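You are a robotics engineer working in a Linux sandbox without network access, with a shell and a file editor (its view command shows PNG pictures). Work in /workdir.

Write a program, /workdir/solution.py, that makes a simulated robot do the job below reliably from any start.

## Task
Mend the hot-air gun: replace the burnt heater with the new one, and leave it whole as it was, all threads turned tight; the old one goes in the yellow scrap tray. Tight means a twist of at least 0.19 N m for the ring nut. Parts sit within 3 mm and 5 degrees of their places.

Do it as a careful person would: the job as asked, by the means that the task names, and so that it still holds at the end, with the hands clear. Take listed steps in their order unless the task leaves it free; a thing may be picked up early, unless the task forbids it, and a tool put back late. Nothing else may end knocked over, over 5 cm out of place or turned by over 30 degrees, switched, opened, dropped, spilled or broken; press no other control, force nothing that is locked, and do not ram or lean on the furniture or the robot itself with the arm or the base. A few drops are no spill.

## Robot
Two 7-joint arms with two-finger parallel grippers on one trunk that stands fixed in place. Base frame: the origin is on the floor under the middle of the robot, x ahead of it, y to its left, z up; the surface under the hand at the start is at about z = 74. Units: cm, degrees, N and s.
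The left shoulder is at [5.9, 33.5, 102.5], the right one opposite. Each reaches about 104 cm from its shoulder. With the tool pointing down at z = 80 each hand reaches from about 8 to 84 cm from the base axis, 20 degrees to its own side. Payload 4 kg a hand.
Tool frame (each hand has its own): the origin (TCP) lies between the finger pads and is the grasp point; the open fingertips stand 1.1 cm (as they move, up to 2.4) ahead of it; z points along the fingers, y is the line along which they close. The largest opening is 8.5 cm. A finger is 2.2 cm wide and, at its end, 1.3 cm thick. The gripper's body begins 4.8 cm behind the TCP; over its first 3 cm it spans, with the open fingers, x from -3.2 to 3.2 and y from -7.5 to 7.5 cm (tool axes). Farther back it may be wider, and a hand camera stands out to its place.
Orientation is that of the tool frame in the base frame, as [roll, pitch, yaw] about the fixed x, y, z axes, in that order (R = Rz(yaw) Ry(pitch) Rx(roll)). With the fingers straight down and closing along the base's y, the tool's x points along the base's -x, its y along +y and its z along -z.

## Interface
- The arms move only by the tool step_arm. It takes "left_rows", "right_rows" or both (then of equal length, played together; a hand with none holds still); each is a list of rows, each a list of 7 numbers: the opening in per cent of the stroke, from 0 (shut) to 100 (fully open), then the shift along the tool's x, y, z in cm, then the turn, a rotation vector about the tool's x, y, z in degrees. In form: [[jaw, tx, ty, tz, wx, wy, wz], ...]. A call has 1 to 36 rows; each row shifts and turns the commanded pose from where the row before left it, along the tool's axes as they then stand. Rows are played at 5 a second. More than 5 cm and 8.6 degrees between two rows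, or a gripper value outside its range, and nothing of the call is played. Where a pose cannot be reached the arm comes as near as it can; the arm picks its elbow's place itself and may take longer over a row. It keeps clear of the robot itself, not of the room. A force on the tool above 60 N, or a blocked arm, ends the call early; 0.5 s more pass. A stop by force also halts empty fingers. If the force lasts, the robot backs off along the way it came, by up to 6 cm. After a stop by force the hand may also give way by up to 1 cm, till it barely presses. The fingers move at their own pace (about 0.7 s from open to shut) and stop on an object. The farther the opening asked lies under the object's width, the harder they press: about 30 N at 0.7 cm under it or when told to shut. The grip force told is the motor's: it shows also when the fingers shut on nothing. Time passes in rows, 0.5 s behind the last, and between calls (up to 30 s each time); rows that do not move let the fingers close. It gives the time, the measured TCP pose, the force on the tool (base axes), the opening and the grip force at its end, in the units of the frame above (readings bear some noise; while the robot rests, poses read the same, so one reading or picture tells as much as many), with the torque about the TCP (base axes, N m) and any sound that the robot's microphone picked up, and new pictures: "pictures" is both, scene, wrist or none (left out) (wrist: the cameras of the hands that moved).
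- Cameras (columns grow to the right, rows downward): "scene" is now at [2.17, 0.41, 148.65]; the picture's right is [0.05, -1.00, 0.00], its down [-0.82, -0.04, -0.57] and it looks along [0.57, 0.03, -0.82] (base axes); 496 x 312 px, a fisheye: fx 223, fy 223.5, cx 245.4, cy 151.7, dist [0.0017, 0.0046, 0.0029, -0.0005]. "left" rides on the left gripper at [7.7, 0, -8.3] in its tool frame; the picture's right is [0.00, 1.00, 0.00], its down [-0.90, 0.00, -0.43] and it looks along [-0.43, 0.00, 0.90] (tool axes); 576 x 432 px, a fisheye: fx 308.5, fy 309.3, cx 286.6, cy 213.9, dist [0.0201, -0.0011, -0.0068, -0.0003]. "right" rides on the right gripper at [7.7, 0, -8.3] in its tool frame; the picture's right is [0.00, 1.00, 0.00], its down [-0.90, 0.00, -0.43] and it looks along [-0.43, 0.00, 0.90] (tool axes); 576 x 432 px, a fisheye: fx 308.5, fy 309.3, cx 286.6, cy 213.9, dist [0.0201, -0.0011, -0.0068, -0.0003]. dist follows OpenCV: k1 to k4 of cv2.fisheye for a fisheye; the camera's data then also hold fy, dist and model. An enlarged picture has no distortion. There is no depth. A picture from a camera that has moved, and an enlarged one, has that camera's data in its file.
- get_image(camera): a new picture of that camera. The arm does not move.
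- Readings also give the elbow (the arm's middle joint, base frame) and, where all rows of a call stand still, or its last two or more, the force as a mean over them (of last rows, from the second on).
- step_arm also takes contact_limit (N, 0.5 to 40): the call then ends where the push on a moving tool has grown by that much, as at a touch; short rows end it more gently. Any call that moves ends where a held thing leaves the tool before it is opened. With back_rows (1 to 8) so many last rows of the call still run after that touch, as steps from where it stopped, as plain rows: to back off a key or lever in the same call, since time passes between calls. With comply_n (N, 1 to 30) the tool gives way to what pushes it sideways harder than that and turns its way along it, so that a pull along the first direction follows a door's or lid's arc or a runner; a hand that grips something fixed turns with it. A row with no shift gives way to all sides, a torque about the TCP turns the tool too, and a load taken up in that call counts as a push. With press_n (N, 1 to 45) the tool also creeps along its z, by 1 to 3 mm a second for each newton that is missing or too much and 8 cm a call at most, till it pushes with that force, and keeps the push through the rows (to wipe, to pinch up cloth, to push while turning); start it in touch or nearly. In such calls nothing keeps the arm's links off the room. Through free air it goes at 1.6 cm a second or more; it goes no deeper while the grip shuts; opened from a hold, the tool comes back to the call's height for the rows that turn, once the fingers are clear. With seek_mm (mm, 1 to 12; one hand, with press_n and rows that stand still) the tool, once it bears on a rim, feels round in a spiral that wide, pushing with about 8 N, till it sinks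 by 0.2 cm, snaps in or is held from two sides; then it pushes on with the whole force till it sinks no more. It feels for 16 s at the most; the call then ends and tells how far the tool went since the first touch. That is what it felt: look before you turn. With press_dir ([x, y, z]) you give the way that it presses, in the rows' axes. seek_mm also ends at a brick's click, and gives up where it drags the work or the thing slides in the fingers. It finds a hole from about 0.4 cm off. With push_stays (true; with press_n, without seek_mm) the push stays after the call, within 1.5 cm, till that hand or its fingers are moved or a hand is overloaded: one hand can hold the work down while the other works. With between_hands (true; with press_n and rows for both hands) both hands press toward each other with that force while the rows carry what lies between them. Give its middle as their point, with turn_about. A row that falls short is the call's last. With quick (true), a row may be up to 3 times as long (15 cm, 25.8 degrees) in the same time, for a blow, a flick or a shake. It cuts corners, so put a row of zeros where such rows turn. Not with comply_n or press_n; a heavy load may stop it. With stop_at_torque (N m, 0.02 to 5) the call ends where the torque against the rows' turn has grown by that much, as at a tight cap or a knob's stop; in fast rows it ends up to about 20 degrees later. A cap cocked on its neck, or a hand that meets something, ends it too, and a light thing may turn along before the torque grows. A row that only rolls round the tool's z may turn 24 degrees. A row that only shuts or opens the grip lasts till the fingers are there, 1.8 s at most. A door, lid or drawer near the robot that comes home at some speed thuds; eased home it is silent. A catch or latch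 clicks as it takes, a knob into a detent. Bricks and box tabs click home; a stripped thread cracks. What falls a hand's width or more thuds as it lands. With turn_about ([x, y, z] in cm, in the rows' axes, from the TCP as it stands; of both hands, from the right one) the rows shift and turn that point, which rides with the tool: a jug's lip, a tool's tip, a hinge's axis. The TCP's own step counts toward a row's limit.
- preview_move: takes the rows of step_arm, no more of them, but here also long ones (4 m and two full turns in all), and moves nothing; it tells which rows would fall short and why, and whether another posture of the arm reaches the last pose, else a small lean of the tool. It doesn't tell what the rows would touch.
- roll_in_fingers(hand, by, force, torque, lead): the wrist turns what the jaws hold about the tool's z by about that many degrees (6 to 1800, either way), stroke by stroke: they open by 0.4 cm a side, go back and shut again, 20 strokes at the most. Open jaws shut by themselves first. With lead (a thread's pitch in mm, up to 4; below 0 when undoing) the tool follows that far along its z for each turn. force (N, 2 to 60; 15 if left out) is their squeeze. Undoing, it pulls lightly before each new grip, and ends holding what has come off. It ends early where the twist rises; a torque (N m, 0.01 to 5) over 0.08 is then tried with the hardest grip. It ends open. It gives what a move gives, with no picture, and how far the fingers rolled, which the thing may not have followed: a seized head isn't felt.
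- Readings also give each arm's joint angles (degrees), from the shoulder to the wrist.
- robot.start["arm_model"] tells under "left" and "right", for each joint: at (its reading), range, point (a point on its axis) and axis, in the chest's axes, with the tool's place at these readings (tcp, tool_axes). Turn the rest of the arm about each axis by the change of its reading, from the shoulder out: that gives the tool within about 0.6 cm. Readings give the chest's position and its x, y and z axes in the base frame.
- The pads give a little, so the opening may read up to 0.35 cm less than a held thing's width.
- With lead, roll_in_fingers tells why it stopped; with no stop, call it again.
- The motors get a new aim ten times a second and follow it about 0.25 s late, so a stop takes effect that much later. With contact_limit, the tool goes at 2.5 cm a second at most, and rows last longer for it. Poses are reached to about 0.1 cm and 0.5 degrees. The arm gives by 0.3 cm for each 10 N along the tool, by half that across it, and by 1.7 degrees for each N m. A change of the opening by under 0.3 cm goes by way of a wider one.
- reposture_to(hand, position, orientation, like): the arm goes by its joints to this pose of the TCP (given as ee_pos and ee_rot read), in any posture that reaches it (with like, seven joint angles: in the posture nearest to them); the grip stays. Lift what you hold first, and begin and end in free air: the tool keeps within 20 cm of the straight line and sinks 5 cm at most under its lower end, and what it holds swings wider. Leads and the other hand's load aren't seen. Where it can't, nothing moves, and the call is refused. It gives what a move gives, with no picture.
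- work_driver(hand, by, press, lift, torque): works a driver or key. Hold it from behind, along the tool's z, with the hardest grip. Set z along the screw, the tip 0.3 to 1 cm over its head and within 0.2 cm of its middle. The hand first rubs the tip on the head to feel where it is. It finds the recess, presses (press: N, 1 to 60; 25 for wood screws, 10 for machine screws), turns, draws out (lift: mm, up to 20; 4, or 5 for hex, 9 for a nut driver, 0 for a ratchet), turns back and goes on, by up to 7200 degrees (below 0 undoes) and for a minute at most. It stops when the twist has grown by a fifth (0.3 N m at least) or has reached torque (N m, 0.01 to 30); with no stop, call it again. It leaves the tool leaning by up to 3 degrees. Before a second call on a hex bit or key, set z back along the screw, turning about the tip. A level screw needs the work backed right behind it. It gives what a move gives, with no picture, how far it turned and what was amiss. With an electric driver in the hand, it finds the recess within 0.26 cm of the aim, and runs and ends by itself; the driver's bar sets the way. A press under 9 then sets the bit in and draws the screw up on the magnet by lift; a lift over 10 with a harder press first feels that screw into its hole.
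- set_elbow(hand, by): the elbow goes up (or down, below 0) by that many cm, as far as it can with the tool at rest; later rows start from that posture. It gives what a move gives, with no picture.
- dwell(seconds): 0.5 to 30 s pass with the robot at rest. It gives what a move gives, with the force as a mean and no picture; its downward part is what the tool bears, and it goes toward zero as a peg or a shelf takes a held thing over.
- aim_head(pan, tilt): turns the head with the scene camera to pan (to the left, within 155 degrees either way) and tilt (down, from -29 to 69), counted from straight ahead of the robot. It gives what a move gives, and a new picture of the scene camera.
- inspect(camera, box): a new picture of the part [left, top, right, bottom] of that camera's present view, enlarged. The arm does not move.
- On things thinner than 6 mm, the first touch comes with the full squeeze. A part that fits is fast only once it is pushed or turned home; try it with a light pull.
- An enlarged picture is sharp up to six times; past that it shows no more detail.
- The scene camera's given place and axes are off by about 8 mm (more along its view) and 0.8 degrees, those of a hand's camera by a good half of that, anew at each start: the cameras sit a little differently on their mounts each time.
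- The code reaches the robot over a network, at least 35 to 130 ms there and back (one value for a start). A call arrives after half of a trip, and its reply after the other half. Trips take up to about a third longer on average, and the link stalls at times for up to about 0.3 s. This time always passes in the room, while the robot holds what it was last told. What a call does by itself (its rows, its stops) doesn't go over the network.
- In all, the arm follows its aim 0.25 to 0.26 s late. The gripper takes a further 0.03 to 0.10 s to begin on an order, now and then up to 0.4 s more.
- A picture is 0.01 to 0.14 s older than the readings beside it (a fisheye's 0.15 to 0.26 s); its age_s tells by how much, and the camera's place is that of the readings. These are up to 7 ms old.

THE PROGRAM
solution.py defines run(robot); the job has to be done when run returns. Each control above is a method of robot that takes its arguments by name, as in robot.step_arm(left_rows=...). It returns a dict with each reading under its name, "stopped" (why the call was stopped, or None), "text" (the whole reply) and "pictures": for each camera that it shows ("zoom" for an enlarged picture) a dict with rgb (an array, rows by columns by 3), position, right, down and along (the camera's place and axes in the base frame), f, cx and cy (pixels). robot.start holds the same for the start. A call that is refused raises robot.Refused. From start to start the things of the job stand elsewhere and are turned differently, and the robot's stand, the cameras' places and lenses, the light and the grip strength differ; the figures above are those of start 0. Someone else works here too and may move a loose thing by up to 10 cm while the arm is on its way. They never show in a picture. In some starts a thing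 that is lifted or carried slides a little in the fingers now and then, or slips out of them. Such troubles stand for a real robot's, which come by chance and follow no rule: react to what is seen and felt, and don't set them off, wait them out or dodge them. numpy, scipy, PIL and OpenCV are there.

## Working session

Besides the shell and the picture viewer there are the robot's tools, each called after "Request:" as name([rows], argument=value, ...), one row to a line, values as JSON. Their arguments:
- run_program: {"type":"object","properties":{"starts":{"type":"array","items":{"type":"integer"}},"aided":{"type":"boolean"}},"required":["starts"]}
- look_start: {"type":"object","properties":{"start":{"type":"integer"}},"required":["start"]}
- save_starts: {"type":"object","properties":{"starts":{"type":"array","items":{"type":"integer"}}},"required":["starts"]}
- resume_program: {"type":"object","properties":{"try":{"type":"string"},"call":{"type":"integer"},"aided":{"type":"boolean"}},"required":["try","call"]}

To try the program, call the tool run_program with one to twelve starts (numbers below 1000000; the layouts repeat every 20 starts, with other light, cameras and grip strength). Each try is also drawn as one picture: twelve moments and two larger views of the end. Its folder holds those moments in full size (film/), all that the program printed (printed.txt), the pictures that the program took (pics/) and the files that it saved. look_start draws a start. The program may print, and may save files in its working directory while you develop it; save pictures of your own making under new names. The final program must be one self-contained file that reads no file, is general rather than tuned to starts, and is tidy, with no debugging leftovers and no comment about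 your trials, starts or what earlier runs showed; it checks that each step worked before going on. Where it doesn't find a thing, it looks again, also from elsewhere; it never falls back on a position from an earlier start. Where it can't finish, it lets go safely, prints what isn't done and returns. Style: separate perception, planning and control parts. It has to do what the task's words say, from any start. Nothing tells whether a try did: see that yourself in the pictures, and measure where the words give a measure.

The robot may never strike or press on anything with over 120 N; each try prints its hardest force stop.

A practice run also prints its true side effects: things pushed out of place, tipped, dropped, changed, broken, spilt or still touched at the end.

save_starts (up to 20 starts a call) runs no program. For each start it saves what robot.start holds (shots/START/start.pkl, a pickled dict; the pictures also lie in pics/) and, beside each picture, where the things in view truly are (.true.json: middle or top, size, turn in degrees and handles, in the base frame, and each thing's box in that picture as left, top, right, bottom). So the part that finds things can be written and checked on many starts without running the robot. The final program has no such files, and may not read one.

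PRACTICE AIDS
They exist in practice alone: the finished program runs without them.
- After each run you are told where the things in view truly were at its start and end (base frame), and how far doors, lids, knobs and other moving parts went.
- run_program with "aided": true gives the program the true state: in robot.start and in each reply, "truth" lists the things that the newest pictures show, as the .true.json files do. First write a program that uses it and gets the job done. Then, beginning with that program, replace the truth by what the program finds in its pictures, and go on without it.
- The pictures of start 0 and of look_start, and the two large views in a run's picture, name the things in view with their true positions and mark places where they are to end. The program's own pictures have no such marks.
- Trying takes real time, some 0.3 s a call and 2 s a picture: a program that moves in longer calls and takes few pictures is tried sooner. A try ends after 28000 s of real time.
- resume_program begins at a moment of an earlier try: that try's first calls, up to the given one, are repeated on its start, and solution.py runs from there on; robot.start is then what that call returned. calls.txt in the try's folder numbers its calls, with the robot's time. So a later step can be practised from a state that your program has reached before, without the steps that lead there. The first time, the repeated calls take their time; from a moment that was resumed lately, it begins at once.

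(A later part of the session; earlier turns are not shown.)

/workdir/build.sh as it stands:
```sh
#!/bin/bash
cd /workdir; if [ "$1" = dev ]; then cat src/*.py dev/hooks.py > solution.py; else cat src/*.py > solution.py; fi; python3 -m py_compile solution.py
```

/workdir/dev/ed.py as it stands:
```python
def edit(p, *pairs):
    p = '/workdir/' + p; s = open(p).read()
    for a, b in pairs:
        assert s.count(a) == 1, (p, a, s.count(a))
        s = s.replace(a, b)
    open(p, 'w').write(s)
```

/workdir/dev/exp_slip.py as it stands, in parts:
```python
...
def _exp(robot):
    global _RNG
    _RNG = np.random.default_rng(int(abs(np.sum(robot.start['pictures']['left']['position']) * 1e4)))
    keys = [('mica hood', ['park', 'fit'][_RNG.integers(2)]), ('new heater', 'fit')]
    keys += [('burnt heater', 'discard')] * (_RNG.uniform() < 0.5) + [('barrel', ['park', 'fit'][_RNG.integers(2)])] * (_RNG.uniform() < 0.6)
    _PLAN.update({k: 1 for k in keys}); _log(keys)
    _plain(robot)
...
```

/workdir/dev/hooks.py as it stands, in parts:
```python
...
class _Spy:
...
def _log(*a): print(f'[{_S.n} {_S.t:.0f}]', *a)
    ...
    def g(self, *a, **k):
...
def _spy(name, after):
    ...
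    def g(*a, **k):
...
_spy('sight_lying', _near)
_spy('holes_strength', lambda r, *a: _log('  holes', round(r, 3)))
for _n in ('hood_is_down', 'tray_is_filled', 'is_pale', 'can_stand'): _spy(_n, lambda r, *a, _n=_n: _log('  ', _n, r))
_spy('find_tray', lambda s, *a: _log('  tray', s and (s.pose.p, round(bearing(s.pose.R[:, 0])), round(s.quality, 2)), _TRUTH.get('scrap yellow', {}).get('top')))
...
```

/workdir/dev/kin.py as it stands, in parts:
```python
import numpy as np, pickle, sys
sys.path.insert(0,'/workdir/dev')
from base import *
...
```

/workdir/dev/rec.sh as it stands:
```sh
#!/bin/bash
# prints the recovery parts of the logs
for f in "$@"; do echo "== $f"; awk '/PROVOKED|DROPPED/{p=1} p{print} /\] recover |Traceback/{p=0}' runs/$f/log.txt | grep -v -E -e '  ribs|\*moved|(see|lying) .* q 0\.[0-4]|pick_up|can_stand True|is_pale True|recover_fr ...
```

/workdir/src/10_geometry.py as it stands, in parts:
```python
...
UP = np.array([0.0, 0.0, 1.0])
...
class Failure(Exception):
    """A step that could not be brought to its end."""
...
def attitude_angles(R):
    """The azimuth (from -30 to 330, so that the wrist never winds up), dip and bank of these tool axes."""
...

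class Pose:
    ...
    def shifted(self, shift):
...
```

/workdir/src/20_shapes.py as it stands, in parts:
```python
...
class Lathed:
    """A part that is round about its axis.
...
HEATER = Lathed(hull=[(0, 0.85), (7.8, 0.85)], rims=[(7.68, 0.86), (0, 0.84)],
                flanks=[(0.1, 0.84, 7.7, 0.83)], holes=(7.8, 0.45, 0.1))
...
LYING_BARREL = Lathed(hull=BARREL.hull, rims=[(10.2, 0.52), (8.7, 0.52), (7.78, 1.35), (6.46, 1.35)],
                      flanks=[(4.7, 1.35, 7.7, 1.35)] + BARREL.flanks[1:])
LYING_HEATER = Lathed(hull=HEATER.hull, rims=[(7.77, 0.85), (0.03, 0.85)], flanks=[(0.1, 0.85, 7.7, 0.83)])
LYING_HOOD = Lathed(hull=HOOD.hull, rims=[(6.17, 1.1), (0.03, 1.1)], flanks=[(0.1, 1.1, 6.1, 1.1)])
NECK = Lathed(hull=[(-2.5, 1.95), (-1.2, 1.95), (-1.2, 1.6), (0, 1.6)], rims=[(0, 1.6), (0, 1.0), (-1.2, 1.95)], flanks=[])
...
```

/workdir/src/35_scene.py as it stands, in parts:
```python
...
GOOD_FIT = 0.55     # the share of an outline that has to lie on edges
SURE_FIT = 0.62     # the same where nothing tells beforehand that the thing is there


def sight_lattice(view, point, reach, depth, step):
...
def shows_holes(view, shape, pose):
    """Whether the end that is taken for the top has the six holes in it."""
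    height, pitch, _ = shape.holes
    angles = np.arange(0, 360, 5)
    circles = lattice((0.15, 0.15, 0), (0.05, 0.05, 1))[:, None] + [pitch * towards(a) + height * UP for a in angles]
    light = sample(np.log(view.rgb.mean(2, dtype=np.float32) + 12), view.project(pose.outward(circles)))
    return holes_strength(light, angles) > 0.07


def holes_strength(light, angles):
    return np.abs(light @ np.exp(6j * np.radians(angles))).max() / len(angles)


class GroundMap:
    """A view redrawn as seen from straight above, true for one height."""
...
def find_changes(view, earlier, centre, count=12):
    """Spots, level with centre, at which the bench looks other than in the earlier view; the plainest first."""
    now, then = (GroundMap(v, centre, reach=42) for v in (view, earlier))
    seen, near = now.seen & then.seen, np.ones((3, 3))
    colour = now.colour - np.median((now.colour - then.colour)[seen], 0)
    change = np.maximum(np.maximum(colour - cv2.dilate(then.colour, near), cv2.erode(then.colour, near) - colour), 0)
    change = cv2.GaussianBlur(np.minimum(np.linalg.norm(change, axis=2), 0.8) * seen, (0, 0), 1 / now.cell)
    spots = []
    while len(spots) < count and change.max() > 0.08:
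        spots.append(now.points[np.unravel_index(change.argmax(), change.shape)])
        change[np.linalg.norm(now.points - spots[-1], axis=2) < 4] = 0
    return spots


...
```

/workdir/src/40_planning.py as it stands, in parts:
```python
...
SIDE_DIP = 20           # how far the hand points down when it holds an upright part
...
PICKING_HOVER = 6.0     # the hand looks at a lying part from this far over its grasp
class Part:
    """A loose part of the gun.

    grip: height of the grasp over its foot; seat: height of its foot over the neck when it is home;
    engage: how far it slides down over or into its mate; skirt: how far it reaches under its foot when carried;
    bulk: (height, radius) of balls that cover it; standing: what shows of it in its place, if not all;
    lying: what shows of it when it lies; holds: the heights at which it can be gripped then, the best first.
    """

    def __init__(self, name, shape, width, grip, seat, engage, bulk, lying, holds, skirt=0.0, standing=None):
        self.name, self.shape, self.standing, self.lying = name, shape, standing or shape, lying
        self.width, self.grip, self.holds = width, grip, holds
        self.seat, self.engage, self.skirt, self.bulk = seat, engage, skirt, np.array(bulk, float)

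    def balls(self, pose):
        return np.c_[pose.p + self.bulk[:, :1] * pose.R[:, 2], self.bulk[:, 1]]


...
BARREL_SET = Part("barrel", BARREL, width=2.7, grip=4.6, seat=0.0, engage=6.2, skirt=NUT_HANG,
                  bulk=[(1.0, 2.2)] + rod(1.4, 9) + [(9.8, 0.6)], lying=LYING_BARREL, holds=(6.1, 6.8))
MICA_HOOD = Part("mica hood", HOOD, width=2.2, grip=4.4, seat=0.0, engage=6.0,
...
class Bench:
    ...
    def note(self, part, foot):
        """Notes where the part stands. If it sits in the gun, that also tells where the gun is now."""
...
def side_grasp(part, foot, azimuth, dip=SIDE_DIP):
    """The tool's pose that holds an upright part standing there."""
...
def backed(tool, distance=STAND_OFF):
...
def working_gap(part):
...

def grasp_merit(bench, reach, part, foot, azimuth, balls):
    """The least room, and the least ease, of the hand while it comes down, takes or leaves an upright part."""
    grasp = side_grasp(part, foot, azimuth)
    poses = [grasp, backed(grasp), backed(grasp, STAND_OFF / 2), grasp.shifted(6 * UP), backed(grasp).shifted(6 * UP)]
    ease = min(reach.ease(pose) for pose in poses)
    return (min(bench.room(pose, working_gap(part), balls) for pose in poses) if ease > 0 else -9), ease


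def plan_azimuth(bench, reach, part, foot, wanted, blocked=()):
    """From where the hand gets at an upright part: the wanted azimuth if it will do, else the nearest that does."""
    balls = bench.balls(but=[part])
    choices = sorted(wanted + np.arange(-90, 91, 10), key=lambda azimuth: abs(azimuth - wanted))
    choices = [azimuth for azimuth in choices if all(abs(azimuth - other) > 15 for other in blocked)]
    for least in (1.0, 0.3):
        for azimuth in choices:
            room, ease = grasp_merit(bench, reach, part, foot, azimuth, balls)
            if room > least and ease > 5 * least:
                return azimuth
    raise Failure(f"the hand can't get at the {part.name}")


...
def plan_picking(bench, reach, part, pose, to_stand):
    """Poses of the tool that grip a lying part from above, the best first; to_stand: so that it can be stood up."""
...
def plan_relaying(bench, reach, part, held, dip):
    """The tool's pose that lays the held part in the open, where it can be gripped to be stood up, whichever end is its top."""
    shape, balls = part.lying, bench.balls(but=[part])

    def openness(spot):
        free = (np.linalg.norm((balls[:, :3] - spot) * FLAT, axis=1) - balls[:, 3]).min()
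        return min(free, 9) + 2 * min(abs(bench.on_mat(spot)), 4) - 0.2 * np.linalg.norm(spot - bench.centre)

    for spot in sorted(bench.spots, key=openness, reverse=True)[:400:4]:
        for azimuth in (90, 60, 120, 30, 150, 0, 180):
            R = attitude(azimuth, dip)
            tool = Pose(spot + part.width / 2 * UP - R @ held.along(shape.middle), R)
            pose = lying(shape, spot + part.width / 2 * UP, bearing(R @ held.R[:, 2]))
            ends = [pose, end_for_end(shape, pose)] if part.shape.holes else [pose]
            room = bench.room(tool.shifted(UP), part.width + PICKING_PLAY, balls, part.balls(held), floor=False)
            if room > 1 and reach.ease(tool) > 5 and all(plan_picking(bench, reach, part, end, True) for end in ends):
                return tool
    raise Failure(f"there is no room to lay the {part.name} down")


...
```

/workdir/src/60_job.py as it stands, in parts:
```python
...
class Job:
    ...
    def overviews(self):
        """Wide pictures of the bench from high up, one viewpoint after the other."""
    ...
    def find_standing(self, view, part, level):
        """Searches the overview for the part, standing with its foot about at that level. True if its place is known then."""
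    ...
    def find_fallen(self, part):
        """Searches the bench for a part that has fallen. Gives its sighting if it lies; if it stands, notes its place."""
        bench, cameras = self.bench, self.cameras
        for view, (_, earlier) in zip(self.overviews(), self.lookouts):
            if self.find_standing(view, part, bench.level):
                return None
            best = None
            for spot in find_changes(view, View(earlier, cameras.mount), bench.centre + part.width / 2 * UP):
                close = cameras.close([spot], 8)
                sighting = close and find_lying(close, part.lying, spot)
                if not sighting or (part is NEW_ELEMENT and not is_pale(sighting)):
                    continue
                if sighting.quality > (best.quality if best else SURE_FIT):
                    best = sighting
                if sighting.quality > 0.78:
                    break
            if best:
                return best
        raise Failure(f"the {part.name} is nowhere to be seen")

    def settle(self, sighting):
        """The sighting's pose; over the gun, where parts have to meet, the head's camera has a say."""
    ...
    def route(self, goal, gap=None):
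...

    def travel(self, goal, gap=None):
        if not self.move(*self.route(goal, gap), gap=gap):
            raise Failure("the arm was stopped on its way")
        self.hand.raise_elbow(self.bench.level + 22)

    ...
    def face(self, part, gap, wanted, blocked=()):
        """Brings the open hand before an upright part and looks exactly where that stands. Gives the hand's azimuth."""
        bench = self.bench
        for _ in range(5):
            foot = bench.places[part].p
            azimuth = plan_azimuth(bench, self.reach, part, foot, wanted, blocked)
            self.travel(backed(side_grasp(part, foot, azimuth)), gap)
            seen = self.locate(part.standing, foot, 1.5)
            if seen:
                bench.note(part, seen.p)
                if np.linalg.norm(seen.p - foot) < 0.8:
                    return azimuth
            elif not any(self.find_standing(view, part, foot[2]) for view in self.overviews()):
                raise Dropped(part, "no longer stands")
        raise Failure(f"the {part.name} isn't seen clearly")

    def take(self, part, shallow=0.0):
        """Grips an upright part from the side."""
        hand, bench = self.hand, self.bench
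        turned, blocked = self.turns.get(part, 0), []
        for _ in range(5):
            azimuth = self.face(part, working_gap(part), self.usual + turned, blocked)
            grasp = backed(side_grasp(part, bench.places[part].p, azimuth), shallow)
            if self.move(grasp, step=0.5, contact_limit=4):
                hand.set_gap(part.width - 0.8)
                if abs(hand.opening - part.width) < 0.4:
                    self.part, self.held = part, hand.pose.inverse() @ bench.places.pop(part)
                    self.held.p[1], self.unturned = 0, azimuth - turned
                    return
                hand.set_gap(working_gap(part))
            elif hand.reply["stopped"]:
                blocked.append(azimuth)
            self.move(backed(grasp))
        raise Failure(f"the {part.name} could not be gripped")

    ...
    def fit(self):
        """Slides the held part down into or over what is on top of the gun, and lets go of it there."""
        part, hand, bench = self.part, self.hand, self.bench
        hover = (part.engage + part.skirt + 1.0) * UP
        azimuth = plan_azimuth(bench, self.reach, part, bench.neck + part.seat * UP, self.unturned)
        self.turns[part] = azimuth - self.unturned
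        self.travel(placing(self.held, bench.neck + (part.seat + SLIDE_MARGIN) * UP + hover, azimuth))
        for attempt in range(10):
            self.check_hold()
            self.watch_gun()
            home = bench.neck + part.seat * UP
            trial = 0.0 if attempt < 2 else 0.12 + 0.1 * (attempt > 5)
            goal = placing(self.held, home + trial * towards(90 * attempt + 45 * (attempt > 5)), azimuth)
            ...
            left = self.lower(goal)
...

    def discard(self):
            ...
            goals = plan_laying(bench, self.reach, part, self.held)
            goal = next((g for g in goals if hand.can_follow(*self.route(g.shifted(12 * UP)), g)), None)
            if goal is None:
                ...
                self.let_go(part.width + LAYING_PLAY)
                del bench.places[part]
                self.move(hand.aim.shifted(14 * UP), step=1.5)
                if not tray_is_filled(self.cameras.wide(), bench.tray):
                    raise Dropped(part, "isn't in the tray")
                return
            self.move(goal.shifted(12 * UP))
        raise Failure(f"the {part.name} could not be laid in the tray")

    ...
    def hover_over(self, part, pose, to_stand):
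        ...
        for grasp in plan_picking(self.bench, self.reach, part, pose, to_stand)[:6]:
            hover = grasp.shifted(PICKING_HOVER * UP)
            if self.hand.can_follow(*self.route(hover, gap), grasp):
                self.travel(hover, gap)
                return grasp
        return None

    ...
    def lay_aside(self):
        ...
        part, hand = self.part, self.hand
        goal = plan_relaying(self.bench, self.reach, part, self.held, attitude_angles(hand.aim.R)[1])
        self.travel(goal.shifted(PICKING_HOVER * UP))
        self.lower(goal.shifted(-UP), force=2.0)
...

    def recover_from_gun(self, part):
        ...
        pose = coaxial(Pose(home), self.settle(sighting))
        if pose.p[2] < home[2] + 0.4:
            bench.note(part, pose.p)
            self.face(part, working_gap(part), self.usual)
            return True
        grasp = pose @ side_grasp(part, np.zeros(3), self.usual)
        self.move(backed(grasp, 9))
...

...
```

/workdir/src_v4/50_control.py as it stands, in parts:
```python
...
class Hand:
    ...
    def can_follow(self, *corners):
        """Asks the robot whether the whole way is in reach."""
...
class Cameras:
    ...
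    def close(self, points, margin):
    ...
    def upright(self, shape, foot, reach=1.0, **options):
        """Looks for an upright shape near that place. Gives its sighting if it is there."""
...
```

```bash
cd /workdir; cat > /tmp/e.py <<'E'
import sys; sys.path.insert(0,'/workdir/dev')
from ed import edit
edit('src/20_shapes.py',
('''LYING_HEATER = Lathed(hull=HEATER.hull, rims=[(7.77, 0.85), (0.03, 0.85)], flanks=[(0.1, 0.85, 7.7, 0.83)])
''','''LYING_HEATER = Lathed(hull=[(0, 0.85), (2.45, 0.85), (2.45, 0.78), (7.3, 0.78), (7.3, 0.85), (7.8, 0.85)],
                      rims=[(7.77, 0.85), (0.03, 0.85)],
                      flanks=[(0.1, 0.85, 2.4, 0.85), (2.6, 0.78, 7.2, 0.78), (7.35, 0.85, 7.7, 0.85)])
'''))
edit('src/35_scene.py',
('''    return holes_strength(light, angles) > 0.07


def holes_strength(light, angles):
    return np.abs(light @ np.exp(6j * np.radians(angles))).max() / len(angles)
''','''    return np.abs(light @ np.exp(6j * np.radians(angles))).max() / len(angles) > 0.07
'''),
('GroundMap(v, centre, reach=42)','GroundMap(v, centre, reach=60)'),
('''SURE_FIT = 0.62     # the same where nothing tells beforehand that the thing is there
''','''SURE_FIT = 0.62     # the same where nothing tells beforehand that the thing is there
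CLEAR_FIT = 0.76    # a fit that leaves no doubt, so that a search ends
'''))
edit('src/40_planning.py',
('''    lying: what shows of it when it lies; holds: the heights at which it can be gripped then, the best first.
''','''    lying: what shows of it when it lies; holds: the heights at which it can be gripped then, the best first;
    dips: how far the hand may point down when it takes the part standing, the best first.
'''),
('''bulk, lying, holds, skirt=0.0, standing=None):''','''bulk, lying, holds, skirt=0.0, standing=None, dips=(SIDE_DIP, 45, 70)):'''),
('''self.width, self.grip, self.holds = width, grip, holds''','''self.width, self.grip, self.holds, self.dips = width, grip, holds, dips'''),
('''lying=LYING_BARREL, holds=(6.1, 6.8))''','''lying=LYING_BARREL, holds=(6.1, 6.8), dips=(SIDE_DIP,))'''),
('''def grasp_merit(bench, reach, part, foot, azimuth, balls):''','''def grasp_merit(bench, reach, part, foot, azimuth, balls, dip=SIDE_DIP):'''),
('''    grasp = side_grasp(part, foot, azimuth)
    poses = [grasp, backed(grasp), backed''','''    grasp = side_grasp(part, foot, azimuth, dip)
    poses = [grasp, backed(grasp), backed'''),
('''def plan_azimuth(bench, reach, part, foot, wanted, blocked=()):
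    """From where the hand gets at an upright part: the wanted azimuth if it will do, else the nearest that does."""
''','''def plan_approach(bench, reach, part, foot, wanted, blocked=()):
    """The azimuth and dip from which the hand gets at an upright part: the wanted azimuth, or the nearest that will do."""
'''),
('''    for least in (1.0, 0.3):
        for azimuth in choices:
            room, ease = grasp_merit(bench, reach, part, foot, azimuth, balls)
            if room > least and ease > 5 * least:
                return azimuth
''','''    for dip, least, azimuth in itertools.product(part.dips, (1.0, 0.3), choices):
        room, ease = grasp_merit(bench, reach, part, foot, azimuth, balls, dip)
        if room > least and ease > 5 * least:
            return azimuth, dip
'''),
('''    """The tool's pose that lays the held part in the open, where it can be gripped to be stood up, whichever end is its top."""''',
 '''    """Poses of the tool that lay the held part in the open, where it can be gripped to be stood up, whichever end is its top."""'''),
('''            if room > 1 and reach.ease(tool) > 5 and all(plan_picking(bench, reach, part, end, True) for end in ends):
                return tool
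    raise Failure(f"there is no room to lay the {part.name} down")
''','''            if room > 1 and reach.ease(tool) > 5 and all(plan_picking(bench, reach, part, end, True) for end in ends):
                yield tool
                break
'''))
edit('src/60_job.py',
('''        bench, cameras = self.bench, self.cameras
        for view, (_, earlier) in zip(self.overviews(), self.lookouts):
            if self.find_standing(view, part, bench.level):
                return None
            best = None
            for spot''','''        bench, cameras, best = self.bench, self.cameras, None
        for view, (_, earlier) in zip(self.overviews(), self.lookouts):
            if self.find_standing(view, part, bench.level):
                return None
            for spot'''),
('''                if sighting.quality > (best.quality if best else SURE_FIT):
                    best = sighting
                if sighting.quality > 0.78:
                    break
            if best:
                return best
        raise Failure(f"the {part.name} is nowhere to be seen")
''','''                if sighting.quality > CLEAR_FIT:
                    return sighting
                if sighting.quality > (best.quality if best else SURE_FIT):
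                    best = sighting
        if best is None:
            raise Failure(f"the {part.name} is nowhere to be seen")
        return best
'''),
('''Gives the hand's azimuth."""
        bench = self.bench''','''Gives its azimuth and dip."""
        bench = self.bench'''),
('''            azimuth = plan_azimuth(bench, self.reach, part, foot, wanted, blocked)
            self.travel(backed(side_grasp(part, foot, azimuth)), gap)''','''            approach = plan_approach(bench, self.reach, part, foot, wanted, blocked)
            self.travel(backed(side_grasp(part, foot, *approach)), gap)'''),
('''                    return azimuth
''','''                    return approach
'''),
('''            azimuth = self.face(part, working_gap(part), self.usual + turned, blocked)
            grasp = backed(side_grasp(part, bench.places[part].p, azimuth), shallow)''','''            azimuth, dip = self.face(part, working_gap(part), self.usual + turned, blocked)
            grasp = backed(side_grasp(part, bench.places[part].p, azimuth, dip), shallow)'''),
('''        azimuth = plan_azimuth(bench, self.reach, part, bench.neck + part.seat * UP, self.unturned)''',
 '''        azimuth, _ = plan_approach(bench, self.reach, part, bench.neck + part.seat * UP, self.unturned)'''),
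('''    def travel(self, goal, gap=None):
''','''    def can_reach(self, goal, height, gap=None):
        """Whether the arm can go to so far over the goal and then down to it."""
        return self.hand.can_follow(*self.route(goal.shifted(height * UP), gap), goal)

    def travel(self, goal, gap=None):
'''),
('''            goal = next((g for g in goals if hand.can_follow(*self.route(g.shifted(12 * UP)), g)), None)''',
 '''            goal = next((goal for goal in goals if self.can_reach(goal, 12)), None)'''),
('''            hover = grasp.shifted(PICKING_HOVER * UP)
            if self.hand.can_follow(*self.route(hover, gap), grasp):
                self.travel(hover, gap)
''','''            if self.can_reach(grasp, PICKING_HOVER, gap):
                self.travel(grasp.shifted(PICKING_HOVER * UP), gap)
'''),
('''        goal = plan_relaying(self.bench, self.reach, part, self.held, attitude_angles(hand.aim.R)[1])
''','''        goals = plan_relaying(self.bench, self.reach, part, self.held, attitude_angles(hand.aim.R)[1])
        goal = next((goal for goal in goals if self.can_reach(goal, PICKING_HOVER)), None)
        if goal is None:
            raise Failure(f"there is no room to lay the {part.name} down")
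'''),
('''        del bench.places[part]
        view = self.cameras.close([home, home + (rise''','''        del bench.places[part]
        seated = self.cameras.upright(part.standing, home, 0.5)
        if seated and seated.quality > CLEAR_FIT and seated.pose.p[2] < home[2] + 0.4:
            bench.note(part, self.settle(seated).p)
            self.face(part, working_gap(part), self.usual)
            return True
        view = self.cameras.close([home, home + (rise'''),
('''        if pose.p[2] < home[2] + 0.4:
            bench.note(part, pose.p)
            self.face(part, working_gap(part), self.usual)
            return True
        grasp = pose''','''        grasp = pose'''))
edit('dev/hooks.py',("_spy('holes_strength', lambda r, *a: _log('  holes', round(r, 3)))\n",""),("'is_pale', 'can_stand')","'is_pale', 'can_stand', 'shows_holes')"))
E
python3 /tmp/e.py; grep -n plan_azimuth src/*.py dev/exp*.py; sed -n '/def recover_from_gun/,/def recover_from_bench/p' src/60_job.py
```

```text
    def recover_from_gun(self, part):
        """True if the part has fallen on to the gun. Unless it sits in its place there, it is taken down."""
        bench = self.bench
        home, rise = bench.neck + part.seat * UP, part.engage + part.skirt
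        bench.places[part] = Pose(home + rise * UP)
        self.travel(backed(side_grasp(part, home + rise / 2 * UP, self.usual), 11), FULL_GAP)
        del bench.places[part]
        seated = self.cameras.upright(part.standing, home, 0.5)
        if seated and seated.quality > CLEAR_FIT and seated.pose.p[2] < home[2] + 0.4:
            bench.note(part, self.settle(seated).p)
            self.face(part, working_gap(part), self.usual)
            return True
        view = self.cameras.close([home, home + (rise + part.shape.height) * UP], 3.5)
        sighting = sight_perched(view, part.standing, home, rise)
        if sighting.quality < SURE_FIT:
            return False
        pose = coaxial(Pose(home), self.settle(sighting))
        grasp = pose @ side_grasp(part, np.zeros(3), self.usual)
        self.move(backed(grasp, 9))
        self.move(grasp, step=0.5, gap=working_gap(part) + 1, contact_limit=4)
        self.grip(part, pose)
        self.move(self.hand.aim.shifted((home[2] + rise + 1.5 - pose.p[2]) * pose.R[:, 2]), step=0.8)
        self.check_hold()
        self.park()
        return True

    def recover_from_bench(self, part):
```

```bash
cd /workdir; cat > /tmp/e.py <<'E'
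import sys; sys.path.insert(0,'/workdir/dev')
from ed import edit
edit('src/40_planning.py',('''                yield tool
                break
''','''                yield tool
'''))
edit('dev/exp_slip.py',('''[('burnt heater', 'discard')] * (_RNG.uniform() < 0.5) + [('barrel', ['park', 'fit'][_RNG.integers(2)])] * (_RNG.uniform() < 0.6)''','''[('burnt heater', 'discard')] + [('barrel', ['park', 'fit'][_RNG.integers(2)])]'''))
E
python3 /tmp/e.py; cat src/*.py dev/hooks.py dev/exp_slip.py > solution.py; python3 -m py_compile solution.py; python3 -m pyflakes solution.py 2>/dev/null | head
```

```text
(no output)
```

Request:
run_program(starts=[4,5,7,8,9,12,13,14], aided=true)

```text
start 4: the program ran to its end; ended at 668 s after 319 calls; force stops 0; side effects: none; picture: runs/031_start4/film.png
truly, at the start (base frame, cm): new heater middle [55.3, 9.5, 79.2], turned -90.0 degrees; steel barrel middle [63.3, -2.5, 92.4], turned -90.0 degrees; air nozzle middle [63.3, -2.5, 97.0], turned -90.0 degrees; ring nut middle [63.3, -2.5, 89.0], turned -90.0 degrees; scrap yellow top [54.7, -15.3, 75.3], turned -90.0 degrees
truly, at the end (base frame, cm): mica hood middle [63.4, -2.6, 91.7], turned -83.0 degrees; steel barrel middle [63.4, -2.6, 92.4], turned -83.0 degrees; heat shield ring middle [63.3, -2.6, 89.3], turned -87.0 degrees; air nozzle middle [63.4, -2.6, 97.0], turned -83.0 degrees; ring nut middle [63.3, -2.6, 89.0], turned 39.0 degrees; burnt heater middle [54.8, -15.2, 76.2], turned -179.0 degrees; scrap yellow top [54.7, -15.3, 75.3], turned -90.0 degrees; hot-air gun handle middle [63.3, -2.6, 82.0], turned -92.0 degrees; hot-air gun board middle [62.3, -2.5, 76.5], turned -90.0 degrees; hot-air gun leaflet middle [91.3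, 19.1, 87.3], turned -89.0 degrees
dropped: the mica hood has left the hand
dropped: the burnt heater has left the hand
dropped: the new heater has left the hand
dropped: the barrel has left the hand
The gun is mended.

start 5: the program ran to its end; ended at 511 s after 225 calls; force stops 0; side effects: wj heater old was dropped, not set down; picture: runs/031_start5/film.png
truly, at the start (base frame, cm): new heater middle [45.3, 4.5, 79.2], turned -90.0 degrees; steel barrel middle [53.3, -7.5, 92.4], turned -90.0 degrees; air nozzle middle [53.3, -7.5, 97.0], turned -90.0 degrees; ring nut middle [53.3, -7.5, 89.0], turned -90.0 degrees; scrap yellow top [62.2, -6.7, 75.3], turned 81.0 degrees
truly, at the end (base frame, cm): new heater middle [45.3, 4.5, 79.2], turned -89.0 degrees; mica hood middle [72.6, 11.4, 75.1], turned 171.0 degrees; steel barrel middle [51.6, 6.7, 76.9], turned 51.0 degrees; air nozzle middle [48.1, 9.5, 76.1], turned 51.0 degrees; ring nut middle [52.4, 5.9, 77.0], turned 47.0 degrees; burnt heater middle [67.4, 5.0, 75.5], turned 41.0 degrees; scrap yellow top [65.0, 4.3, 76.9], turned 124.0 degrees; hot-air gun handle middle [53.3, -7.5, 82.0], turned -89.0 degrees; hot-air gun board middle [52.3, -7.5, 76.5], turned -90.0 degrees; yellow scrap tray middle [65.0, 4.3, 76.1], turned 124.0 degrees; hot-air gun leaflet middle [84.2, 16.3, 87.3], turned -100.0 degrees
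dropped: the burnt heater has left the hand
Stopped: the burnt heater could not be laid in the tray. Not done: put the burnt heater in the scrap tray; fit the new heater; put the mica hood back; put the b

start 7: the program ran to its end; ended at 515 s after 228 calls; force stops 0; side effects: none; picture: runs/031_start7/film.png
truly, at the start (base frame, cm): new heater middle [40.3, 14.5, 79.2], turned -90.0 degrees; steel barrel middle [48.3, 2.5, 92.4], turned -90.0 degrees; air nozzle middle [48.3, 2.5, 97.0], turned -90.0 degrees; ring nut middle [48.3, 2.5, 89.0], turned -90.0 degrees; scrap yellow top [56.9, 2.9, 75.3], turned 104.0 degrees; hot-air gun handle middle [48.3, 2.5, 82.0], turned -90.0 degrees
truly, at the end (base frame, cm): new heater middle [40.3, 14.5, 79.2], turned -90.0 degrees; mica hood middle [48.3, 8.1, 76.2], turned -105.0 degrees; steel barrel middle [49.8, 11.0, 78.7], turned -80.0 degrees; heat shield ring middle [49.7, 11.0, 75.6], turned -61.0 degrees; air nozzle middle [49.8, 11.0, 83.3], turned -80.0 degrees; ring nut middle [49.8, 11.0, 76.2], turned 35.0 degrees; burnt heater middle [48.3, 2.5, 90.7], turned -90.0 degrees; scrap yellow top [56.9, 2.9, 75.3], turned 104.0 degrees; hot-air gun handle middle [48.3, 2.5, 82.0], turned -89.0 degrees; hot-air gun board middle [47.3, 2.5, 76.5], turned -90.0 degrees; yellow scrap tray middle [56.9, 2.9, 76.1], turned 104.0 degrees; hot-air gun leaflet middle [80.6, 24.5, 87.3], turned -88.0 degrees
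dropped: the barrel has left the hand
dropped: the mica hood has left the hand
Stopped: the mica hood has left the hand. Not done: take off the mica hood; put the burnt heater in the scrap tray; fit the new heater; put the mica hood back;

start 8: the program ran to its end; ended at 462 s after 202 calls; force stops 0; side effects: wj heater old broken; wj heater old was dropped, not set down; picture: runs/031_start8/film.png
truly, at the start (base frame, cm): new heater middle [45.3, 4.5, 79.2], turned -90.0 degrees; steel barrel middle [53.3, -7.5, 92.4], turned -90.0 degrees; air nozzle middle [53.3, -7.5, 97.0], turned -90.0 degrees; ring nut middle [53.3, -7.5, 89.0], turned -90.0 degrees; scrap yellow top [42.5, -5.4, 75.3], turned 80.0 degrees; hot-air gun handle middle [53.3, -7.5, 82.0], turned -90.0 degrees; yellow scrap tray middle [42.5, -5.4, 76.1], turned 80.0 degrees; hot-air gun board middle [52.3, -7.5, 76.5], turned -90.0 degrees
truly, at the end (base frame, cm): new heater middle [45.3, 4.5, 79.2], turned -90.0 degrees; mica hood middle [56.4, 8.8, 78.0], turned -86.0 degrees; steel barrel middle [54.9, 2.9, 78.7], turned -87.0 degrees; heat shield ring middle [54.9, 2.9, 75.6], turned -77.0 degrees; air nozzle middle [54.9, 2.9, 83.3], turned -87.0 degrees; ring nut middle [54.9, 2.9, 76.2], turned 19.0 degrees; scrap yellow top [42.5, -5.4, 75.3], turned 80.0 degrees; hot-air gun handle middle [53.3, -7.5, 82.0], turned -89.0 degrees; hot-air gun board middle [52.3, -7.5, 76.5], turned -90.0 degrees; yellow scrap tray middle [42.5, -5.4, 76.1], turned 80.0 degrees; hot-air gun leaflet middle [77.6, 6.5, 87.3], turned -90.0 degrees
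dropped: the burnt heater has left the hand
Stopped: the hand can't get at the burnt heater where it lies. Not done: put the burnt heater in the scrap tray; fit the new heater; put the mica hood back; put

start 9: the program ran to its end; ended at 815 s after 360 calls; force stops 0; side effects: wj heater old was dropped, not set down; picture: runs/031_start9/film.png
truly, at the start (base frame, cm): new heater middle [45.3, 9.5, 79.2], turned -90.0 degrees; steel barrel middle [53.3, -2.5, 92.4], turned -90.0 degrees; air nozzle middle [53.3, -2.5, 97.0], turned -90.0 degrees; ring nut middle [53.3, -2.5, 89.0], turned -90.0 degrees; scrap yellow top [62.8, 0.5, 75.3], turned -84.0 degrees; hot-air gun handle middle [53.3, -2.5, 82.0], turned -90.0 degrees
truly, at the end (base frame, cm): new heater middle [53.3, -2.5, 90.7], turned 32.0 degrees; mica hood middle [57.2, 5.8, 76.0], turned -18.0 degrees; steel barrel middle [55.0, 9.4, 78.7], turned -87.0 degrees; heat shield ring middle [55.0, 9.4, 75.6], turned -80.0 degrees; air nozzle middle [55.0, 9.4, 83.3], turned -87.0 degrees; ring nut middle [55.0, 9.4, 76.2], turned 31.0 degrees; burnt heater middle [62.8, -1.7, 76.1], turned 43.0 degrees; scrap yellow top [62.8, 0.5, 75.3], turned -84.0 degrees; hot-air gun handle middle [53.3, -2.5, 82.0], turned -89.0 degrees; hot-air gun board middle [52.3, -2.5, 76.5], turned -90.0 degrees; yellow scrap tray middle [62.8, 0.5, 76.1], turned -84.0 degrees; hot-air gun leaflet middle [83.6, 21.7, 87.3], turned -96.0 degrees
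dropped: the burnt heater has left the hand
dropped: the new heater has left the hand
dropped: the mica hood has left the hand
Stopped: the mica hood has left the hand. Not done: put the mica hood back; put the barrel back; turn the ring nut tight.

start 12: the program ran to its end; ended at 750 s after 357 calls; force stops 0; side effects: wj heater old was dropped, not set down; picture: runs/031_start12/film.png
truly, at the start (base frame, cm): new heater middle [40.3, 14.5, 79.2], turned -90.0 degrees; steel barrel middle [48.3, 2.5, 92.4], turned -90.0 degrees; air nozzle middle [48.3, 2.5, 97.0], turned -90.0 degrees; ring nut middle [48.3, 2.5, 89.0], turned -90.0 degrees; scrap yellow top [56.4, -0.1, 75.3], turned -83.0 degrees; hot-air gun handle middle [48.3, 2.5, 82.0], turned -90.0 degrees
truly, at the end (base frame, cm): new heater middle [48.3, 2.5, 90.7], turned -84.0 degrees; mica hood middle [48.4, 2.5, 91.7], turned -82.0 degrees; steel barrel middle [48.4, 2.5, 92.4], turned -85.0 degrees; heat shield ring middle [48.4, 2.5, 89.3], turned -85.0 degrees; air nozzle middle [48.4, 2.5, 97.0], turned -85.0 degrees; ring nut middle [48.3, 2.5, 89.0], turned 7.0 degrees; burnt heater middle [56.6, -1.3, 76.2], turned 8.0 degrees; scrap yellow top [56.4, -0.1, 75.3], turned -83.0 degrees; hot-air gun handle middle [48.3, 2.5, 82.0], turned -92.0 degrees; hot-air gun board middle [47.3, 2.5, 76.5], turned -90.0 degrees; hot-air gun leaflet middle [74.6, 27.5, 87.3], turned -90.0 degrees; yellow scrap tray middle [56.4, -0.1, 76.1], turned -83.0 degrees
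dropped: the barrel has left the hand
dropped: the mica hood has left the hand
dropped: the burnt heater has left the hand
dropped: the new heater has left the hand
The gun is mended.

start 13: the program ran to its end; ended at 610 s after 297 calls; force stops 0; side effects: none; picture: runs/031_start13/film.png
truly, at the start (base frame, cm): new heater middle [50.3, 14.5, 79.2], turned -90.0 degrees; steel barrel middle [58.3, 2.5, 92.4], turned -90.0 degrees; air nozzle middle [58.3, 2.5, 97.0], turned -90.0 degrees; ring nut middle [58.3, 2.5, 89.0], turned -90.0 degrees; scrap yellow top [47.2, 1.7, 75.3], turned -51.0 degrees; hot-air gun handle middle [58.3, 2.5, 82.0], turned -90.0 degrees; yellow scrap tray middle [47.2, 1.7, 76.1], turned -51.0 degrees
truly, at the end (base frame, cm): new heater middle [58.3, 2.5, 90.7], turned -89.0 degrees; mica hood middle [58.3, 2.4, 91.7], turned -79.0 degrees; steel barrel middle [58.3, 2.5, 92.4], turned -87.0 degrees; heat shield ring middle [58.3, 2.4, 89.3], turned -86.0 degrees; air nozzle middle [58.3, 2.5, 97.0], turned -87.0 degrees; ring nut middle [58.3, 2.5, 89.0], turned 34.0 degrees; burnt heater middle [46.4, 2.6, 76.2], turned 40.0 degrees; scrap yellow top [47.2, 1.7, 75.3], turned -51.0 degrees; hot-air gun handle middle [58.3, 2.5, 82.0], turned -92.0 degrees; hot-air gun board middle [57.3, 2.5, 76.5], turned -90.0 degrees; yellow scrap tray middle [47.2, 1.7, 76.1], turned -51.0 degrees; hot-air gun leaflet middle [84.6, 27.4, 87.3], turned -87.0 degrees
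dropped: the mica hood has left the hand
dropped: the burnt heater has left the hand
dropped: the new heater has left the hand
The gun is mended.

start 14: the program ran to its end; ended at 1156 s after 470 calls; force stops 0; side effects: none; picture: runs/031_start14/film.png
truly, at the start (base frame, cm): new heater middle [45.3, 4.5, 79.2], turned -90.0 degrees; steel barrel middle [53.3, -7.5, 92.4], turned -90.0 degrees; air nozzle middle [53.3, -7.5, 97.0], turned -90.0 degrees; ring nut middle [53.3, -7.5, 89.0], turned -90.0 degrees; scrap yellow top [62.7, -8.3, 75.3], turned 100.0 degrees; hot-air gun handle middle [53.3, -7.5, 82.0], turned -90.0 degrees; hot-air gun board middle [52.3, -7.5, 76.5], turned -90.0 degrees; yellow scrap tray middle [62.7, -8.3, 76.1], turned 100.0 degrees
truly, at the end (base frame, cm): new heater middle [53.3, -7.5, 90.7], turned -3.0 degrees; mica hood middle [53.3, -7.5, 91.7], turned -140.0 degrees; steel barrel middle [53.4, -7.5, 92.4], turned -85.0 degrees; heat shield ring middle [53.4, -7.5, 89.3], turned -85.0 degrees; air nozzle middle [53.4, -7.5, 97.0], turned -85.0 degrees; ring nut middle [53.3, -7.5, 89.0], turned 34.0 degrees; burnt heater middle [63.4, -9.5, 76.2], turned 170.0 degrees; scrap yellow top [62.7, -8.3, 75.3], turned 100.0 degrees; hot-air gun handle middle [53.3, -7.5, 82.0], turned -91.0 degrees; hot-air gun board middle [52.3, -7.5, 76.5], turned -90.0 degrees; yellow scrap tray middle [62.7, -8.3, 76.1], turned 100.0 degrees
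dropped: the mica hood has left the hand
dropped: the burnt heater has left the hand
dropped: the new heater has left the hand
The gun is mended.
```

```bash
cd /workdir; W=150 dev/rec.sh 031_start5 031_start7 031_start8
```

```text
== 031_start5
[128 266] PROVOKED ('burnt heater', 'discard') [56.41 -5.76 95.61]
[128 266] DROPPED the burnt heater has left the hand
dropped: the burnt heater has left the hand
[134 275] perched new heater err [ 8.05 -9.77 11.7 ] tilt 35.1/0 q 0.38
[137 284] see new heater err [-0.09 0.05 -0.01] tilt 0.4/0 q 0.95
[154 334] see new heater err [ 0.03 -0.01 -0.11] tilt 0.3/0 q 0.96
[161 334] lying burnt heater err [-3.48 -7.93 -1.71] tilt 105.3/90 q 0.54
[163 334] lying burnt heater err [ 7.37 2.11 -1.67] tilt 74.4/90 q 0.50
[171 383] see new heater err [ 0.11 0.05 -0.14] tilt 0.3/0 q 0.95
[175 383] lying burnt heater err [0.18 0.13 1.04] tilt 65.1/90 q 0.67
[177 383] lying burnt heater err [-1.9 -4.32 -0.27] tilt 79.1/90 q 0.66
[178 383] lying burnt heater err [-1.9 -4.32 -0.17] tilt 102.9/90 q 0.65
[184 383] lying burnt heater err [5.14 3.15 0.87] tilt 85.3/90 q 0.58
[185 383] lying burnt heater err [0.19 0.13 1.18] tilt 64.6/90 q 0.72
[187 433] hover False (([57.02, -1.04, 77.82]), ([94., 90., 0.]))
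[188 433] near burnt heater err [-0.02 -0.01 0.18] tilt 89.1/90 q 0.77
[188 433] fused burnt heater err [ 0.18 -0.03 0.43] tilt 86.1/90 q2 0.77
[190 438] hover False (([56.99, -0.94, 78.04]), ([94., 90., 0.]))
[191 442] lower -0.66
[193 444] grip [56.98 -1.03 77.64] [94. 90. 0.]
[194 446] recover [57.06 -0.93 83.7 ] [94. 90. 0.]
== 031_start7
[95 210] PROVOKED ('barrel', 'park') [ 50.06 13.03 101.69]
[95 210] DROPPED the barrel has left the hand
dropped: the barrel has left the hand
[101 217] perched steel barrel err [-1.43 -6.39 12.73] tilt 35.2/0 q 0.28
[104 225] see steel barrel err [-0. 0.06 0.2 ] tilt 0.2/0 q 0.91
[104 225] recover [ 43.23 6.92 106.99] [15. 95. 0.]
[115 253] PROVOKED ('mica hood', 'park') [ 53.56 9.63 100.79]
[115 253] DROPPED the mica hood has left the hand
dropped: the mica hood has left the hand
[121 261] perched mica hood err [ 0.17 -3.39 15.53] tilt 36.0/94 q 0.39
[127 271] lying mica hood err [0.15 0.05 0.01] tilt 96.4/94 q 0.95
[127 271] hover True None
[127 271] hover True None
[129 285] hover False (([45.97, 8.75, 77.54]), ([166., 70., 0.]))
[130 285] near mica hood err [0.15 0.04 0.13] tilt 94.5/94 q 0.96
[130 285] fused mica hood err [0.14 0.04 0.07] tilt 94.6/94 q2 0.96
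[132 291] hover False (([45.95, 8.73, 77.65]), ([167., 70., 0.]))
[133 294] lower 3.66
[141 308] perched mica hood err [ 0.19 -5.7 15.93] tilt 10.2/94 q 0.33
[147 318] lying mica hood err [-0.12 -0.06 0.62] tilt 86.5/94 q 0.72
[151 318] lying mica hood err [0.14 0.05 0.01] tilt 96.3/94 q 0.91
[151 318] hover True None
[151 318] hover True None
[153 348] hover False (([45.96, 8.75, 77.54]), ([166., 70., 0.]))
[154 348] near mica hood err [0.12 0.02 0.13] tilt 94.1/94 q 0.96
[154 348] fused mica hood err [0.11 0.03 0.1 ] tilt 94.6/94 q2 0.96
[156 353] hover False (([45.92, 8.72, 77.69]), ([167., 70., 0.]))
[157 356] lower 3.51
[165 370] perched mica hood err [ 0.12 -3.46 15.4 ] tilt 35.3/94 q 0.41
[171 380] lying mica hood err [0.16 0.05 0.04] tilt 83.8/94 q 0.93
[171 380] hover True None
[171 380] hover True None
[173 395] hover False (([46.07, 8.73, 77.58]), ([166., 70., 0.]))
[174 395] near mica hood err [0.13 0.02 0.12] tilt 86.0/94 q 0.94
[174 395] fused mica hood err [0.13 0.03 0.14] tilt 85.2/94 q2 0.94
[176 401] hover False (([46.04, 8.7 , 77.73]), ([167., 70., 0.]))
[177 403] lower 3.65
[185 417] perched mica hood err [ 0.23 -6.81 15.12] tilt 39.1/94 q 0.42
[191 427] lying mica hood err [0.14 0.04 0.08] tilt 96.5/94 q 0.90
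[191 427] hover True None
[191 427] hover True None
[193 441] hover False (([45.97, 8.74, 77.61]), ([166., 70., 0.]))
[194 441] near mica hood err [0.14 0.03 0.11] tilt 94.0/94 q 0.94
[194 441] fused mica hood err [0.13 0.03 0.11] tilt 94.9/94 q2 0.94
[196 446] hover False (([45.95, 8.72, 77.69]), ([167., 70., 0.]))
[197 449] lower 3.62
[205 463] perched mica hood err [ 0.16 -3.77 14.75] tilt 35.3/94 q 0.39
[211 472] lying mica hood err [0.15 0.07 0.05] tilt 96.2/94 q 0.92
[211 472] hover True None
[211 472] hover True None
[213 488] hover False (([45.97, 8.76, 77.58]), ([166., 70., 0.]))
[214 488] near mica hood err [0.13 0.04 0.1 ] tilt 94.1/94 q 0.95
[214 488] fused mica hood err [0.13 0.05 0.11] tilt 94.8/94 q2 0.95
[216 495] hover False (([45.94, 8.74, 77.69]), ([167., 70., 0.]))
[217 497] lower 3.63
Stopped: the mica hood has left the hand. Not done: take off the mica hood; put the burnt heater in the scrap tray; fit the new heater; put the mica h
[222 505] end {'new heater': ([40.3, 14.5, 79.2], 0), 'mica hood': ([48.3, 8.1, 76.2], 94), 'steel barrel': ([49.8, 11.0, 78.7], 0), 'heat shield ring
== 031_start8
[134 276] PROVOKED ('burnt heater', 'discard') [42.04 -7.46 97.78]
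[134 276] DROPPED the burnt heater has left the hand
dropped: the burnt heater has left the hand
[140 285] perched new heater err [ 8.12 -9.68 11.9 ] tilt 35.0/0 q 0.39
[143 294] see new heater err [-0.04 0.07 0.21] tilt 0.5/0 q 0.97
[146 294] lying new heater err [ 9.7 -3.11 -3.41] tilt 89.1/0 q 0.59
[147 294] lying new heater err [10.82 6.71 -3.5 ] tilt 85.9/0 q 0.53
[153 294] lying new heater err [ 9.34 -3.31 -2.57] tilt 94.6/0 q 0.53
[154 294] lying new heater err [ 7.21 -8.25 -1.46] tilt 114.2/0 q 0.69
[157 294] lying new heater err [ 9.07 -3.53 -1.89] tilt 86.7/0 q 0.60
[160 344] see new heater err [-0.03 -0. 0.09] tilt 0.3/0 q 0.96
[163 344] lying new heater err [ 7.72 -3.66 -2.16] tilt 100.9/0 q 0.51
[165 344] lying new heater err [ 7.76 -8.28 -3.49] tilt 105.2/0 q 0.60
[167 344] lying new heater err [ 7.83 -9.14 -3.79] tilt 81.2/0 q 0.61
[174 344] lying new heater err [ 15.81 -14.74 -1.74] tilt 108.6/0 q 0.57
[177 392] see new heater err [ 0.14 -0.05 0.05] tilt 0.3/0 q 0.97
[180 392] lying new heater err [ 8.42 -3.59 -2.69] tilt 106.8/0 q 0.51
[182 392] lying new heater err [ 9.59 -12.7 -5.47] tilt 93.4/0 q 0.60
[186 392] lying new heater err [ 8.23 -8.34 -4.53] tilt 90.4/0 q 0.55
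[188 392] lying new heater err [17.03 -3.06 -3.5 ] tilt 78.4/0 q 0.56
[192 441] hover False (([49.38, -3.84, 80.68]), ([182., 70., 0.]))
[193 441] near new heater err [ 8.08 -8.23 -3.21] tilt 115.1/0 q 0.57
[193 441] fused new heater err [ 8. -8.19 -3.71] tilt 108.8/0 q2 0.57
[193 441] hover False None
Stopped: the hand can't get at the burnt heater where it lies. Not done: put the burnt heater in the scrap tray; fit the new heater; put the mica hood
[196 452] end {'new heater': ([45.3, 4.5, 79.2], 0), 'mica hood': ([56.4, 8.8, 78.0], 0), 'steel barrel': ([54.9, 2.9, 78.7], 0), 'heat shield ring': 
```

```bash
cd /workdir; awk '/\] recover \[57.06/{p=1} p' runs/031_start5/log.txt | cut -c1-260 | head -60; grep -n '\*moved' runs/031_start5/log.txt | cut -c1-150|head -20;  grep -n '\*moved' runs/031_start8/log.txt | cut -c1-150|head -20
```

```text
132:[217 497]    *moved burnt heater [63.5 -6.3 76.2] -> [63.5 -6.3 81.1] 90
133:[217 497]    *moved scrap yellow [62.8 -6.8 75.3] -> [62.8 -6.8 80.3] None
134:[217 497]    *moved yellow scrap tray [62.8 -6.8 76.1] -> [62.8 -6.8 81.1] 0
135:[218 501]    *moved mica hood [62.4  6.  78. ] -> [72.6 11.4 75.1] 90
136:[218 501]    *moved steel barrel [54.9  3.1 78.7] -> [51.6  6.7 76.9] 100
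137:[218 501]    *moved burnt heater [63.5 -6.3 81.1] -> [67.4  5.  75.5] 99
138:[218 501]    *moved scrap yellow [62.8 -6.8 80.3] -> [65.   4.3 76.9] None
139:[218 501]    *moved yellow scrap tray [62.8 -6.8 81.1] -> [65.   4.3 76.1] 180
```

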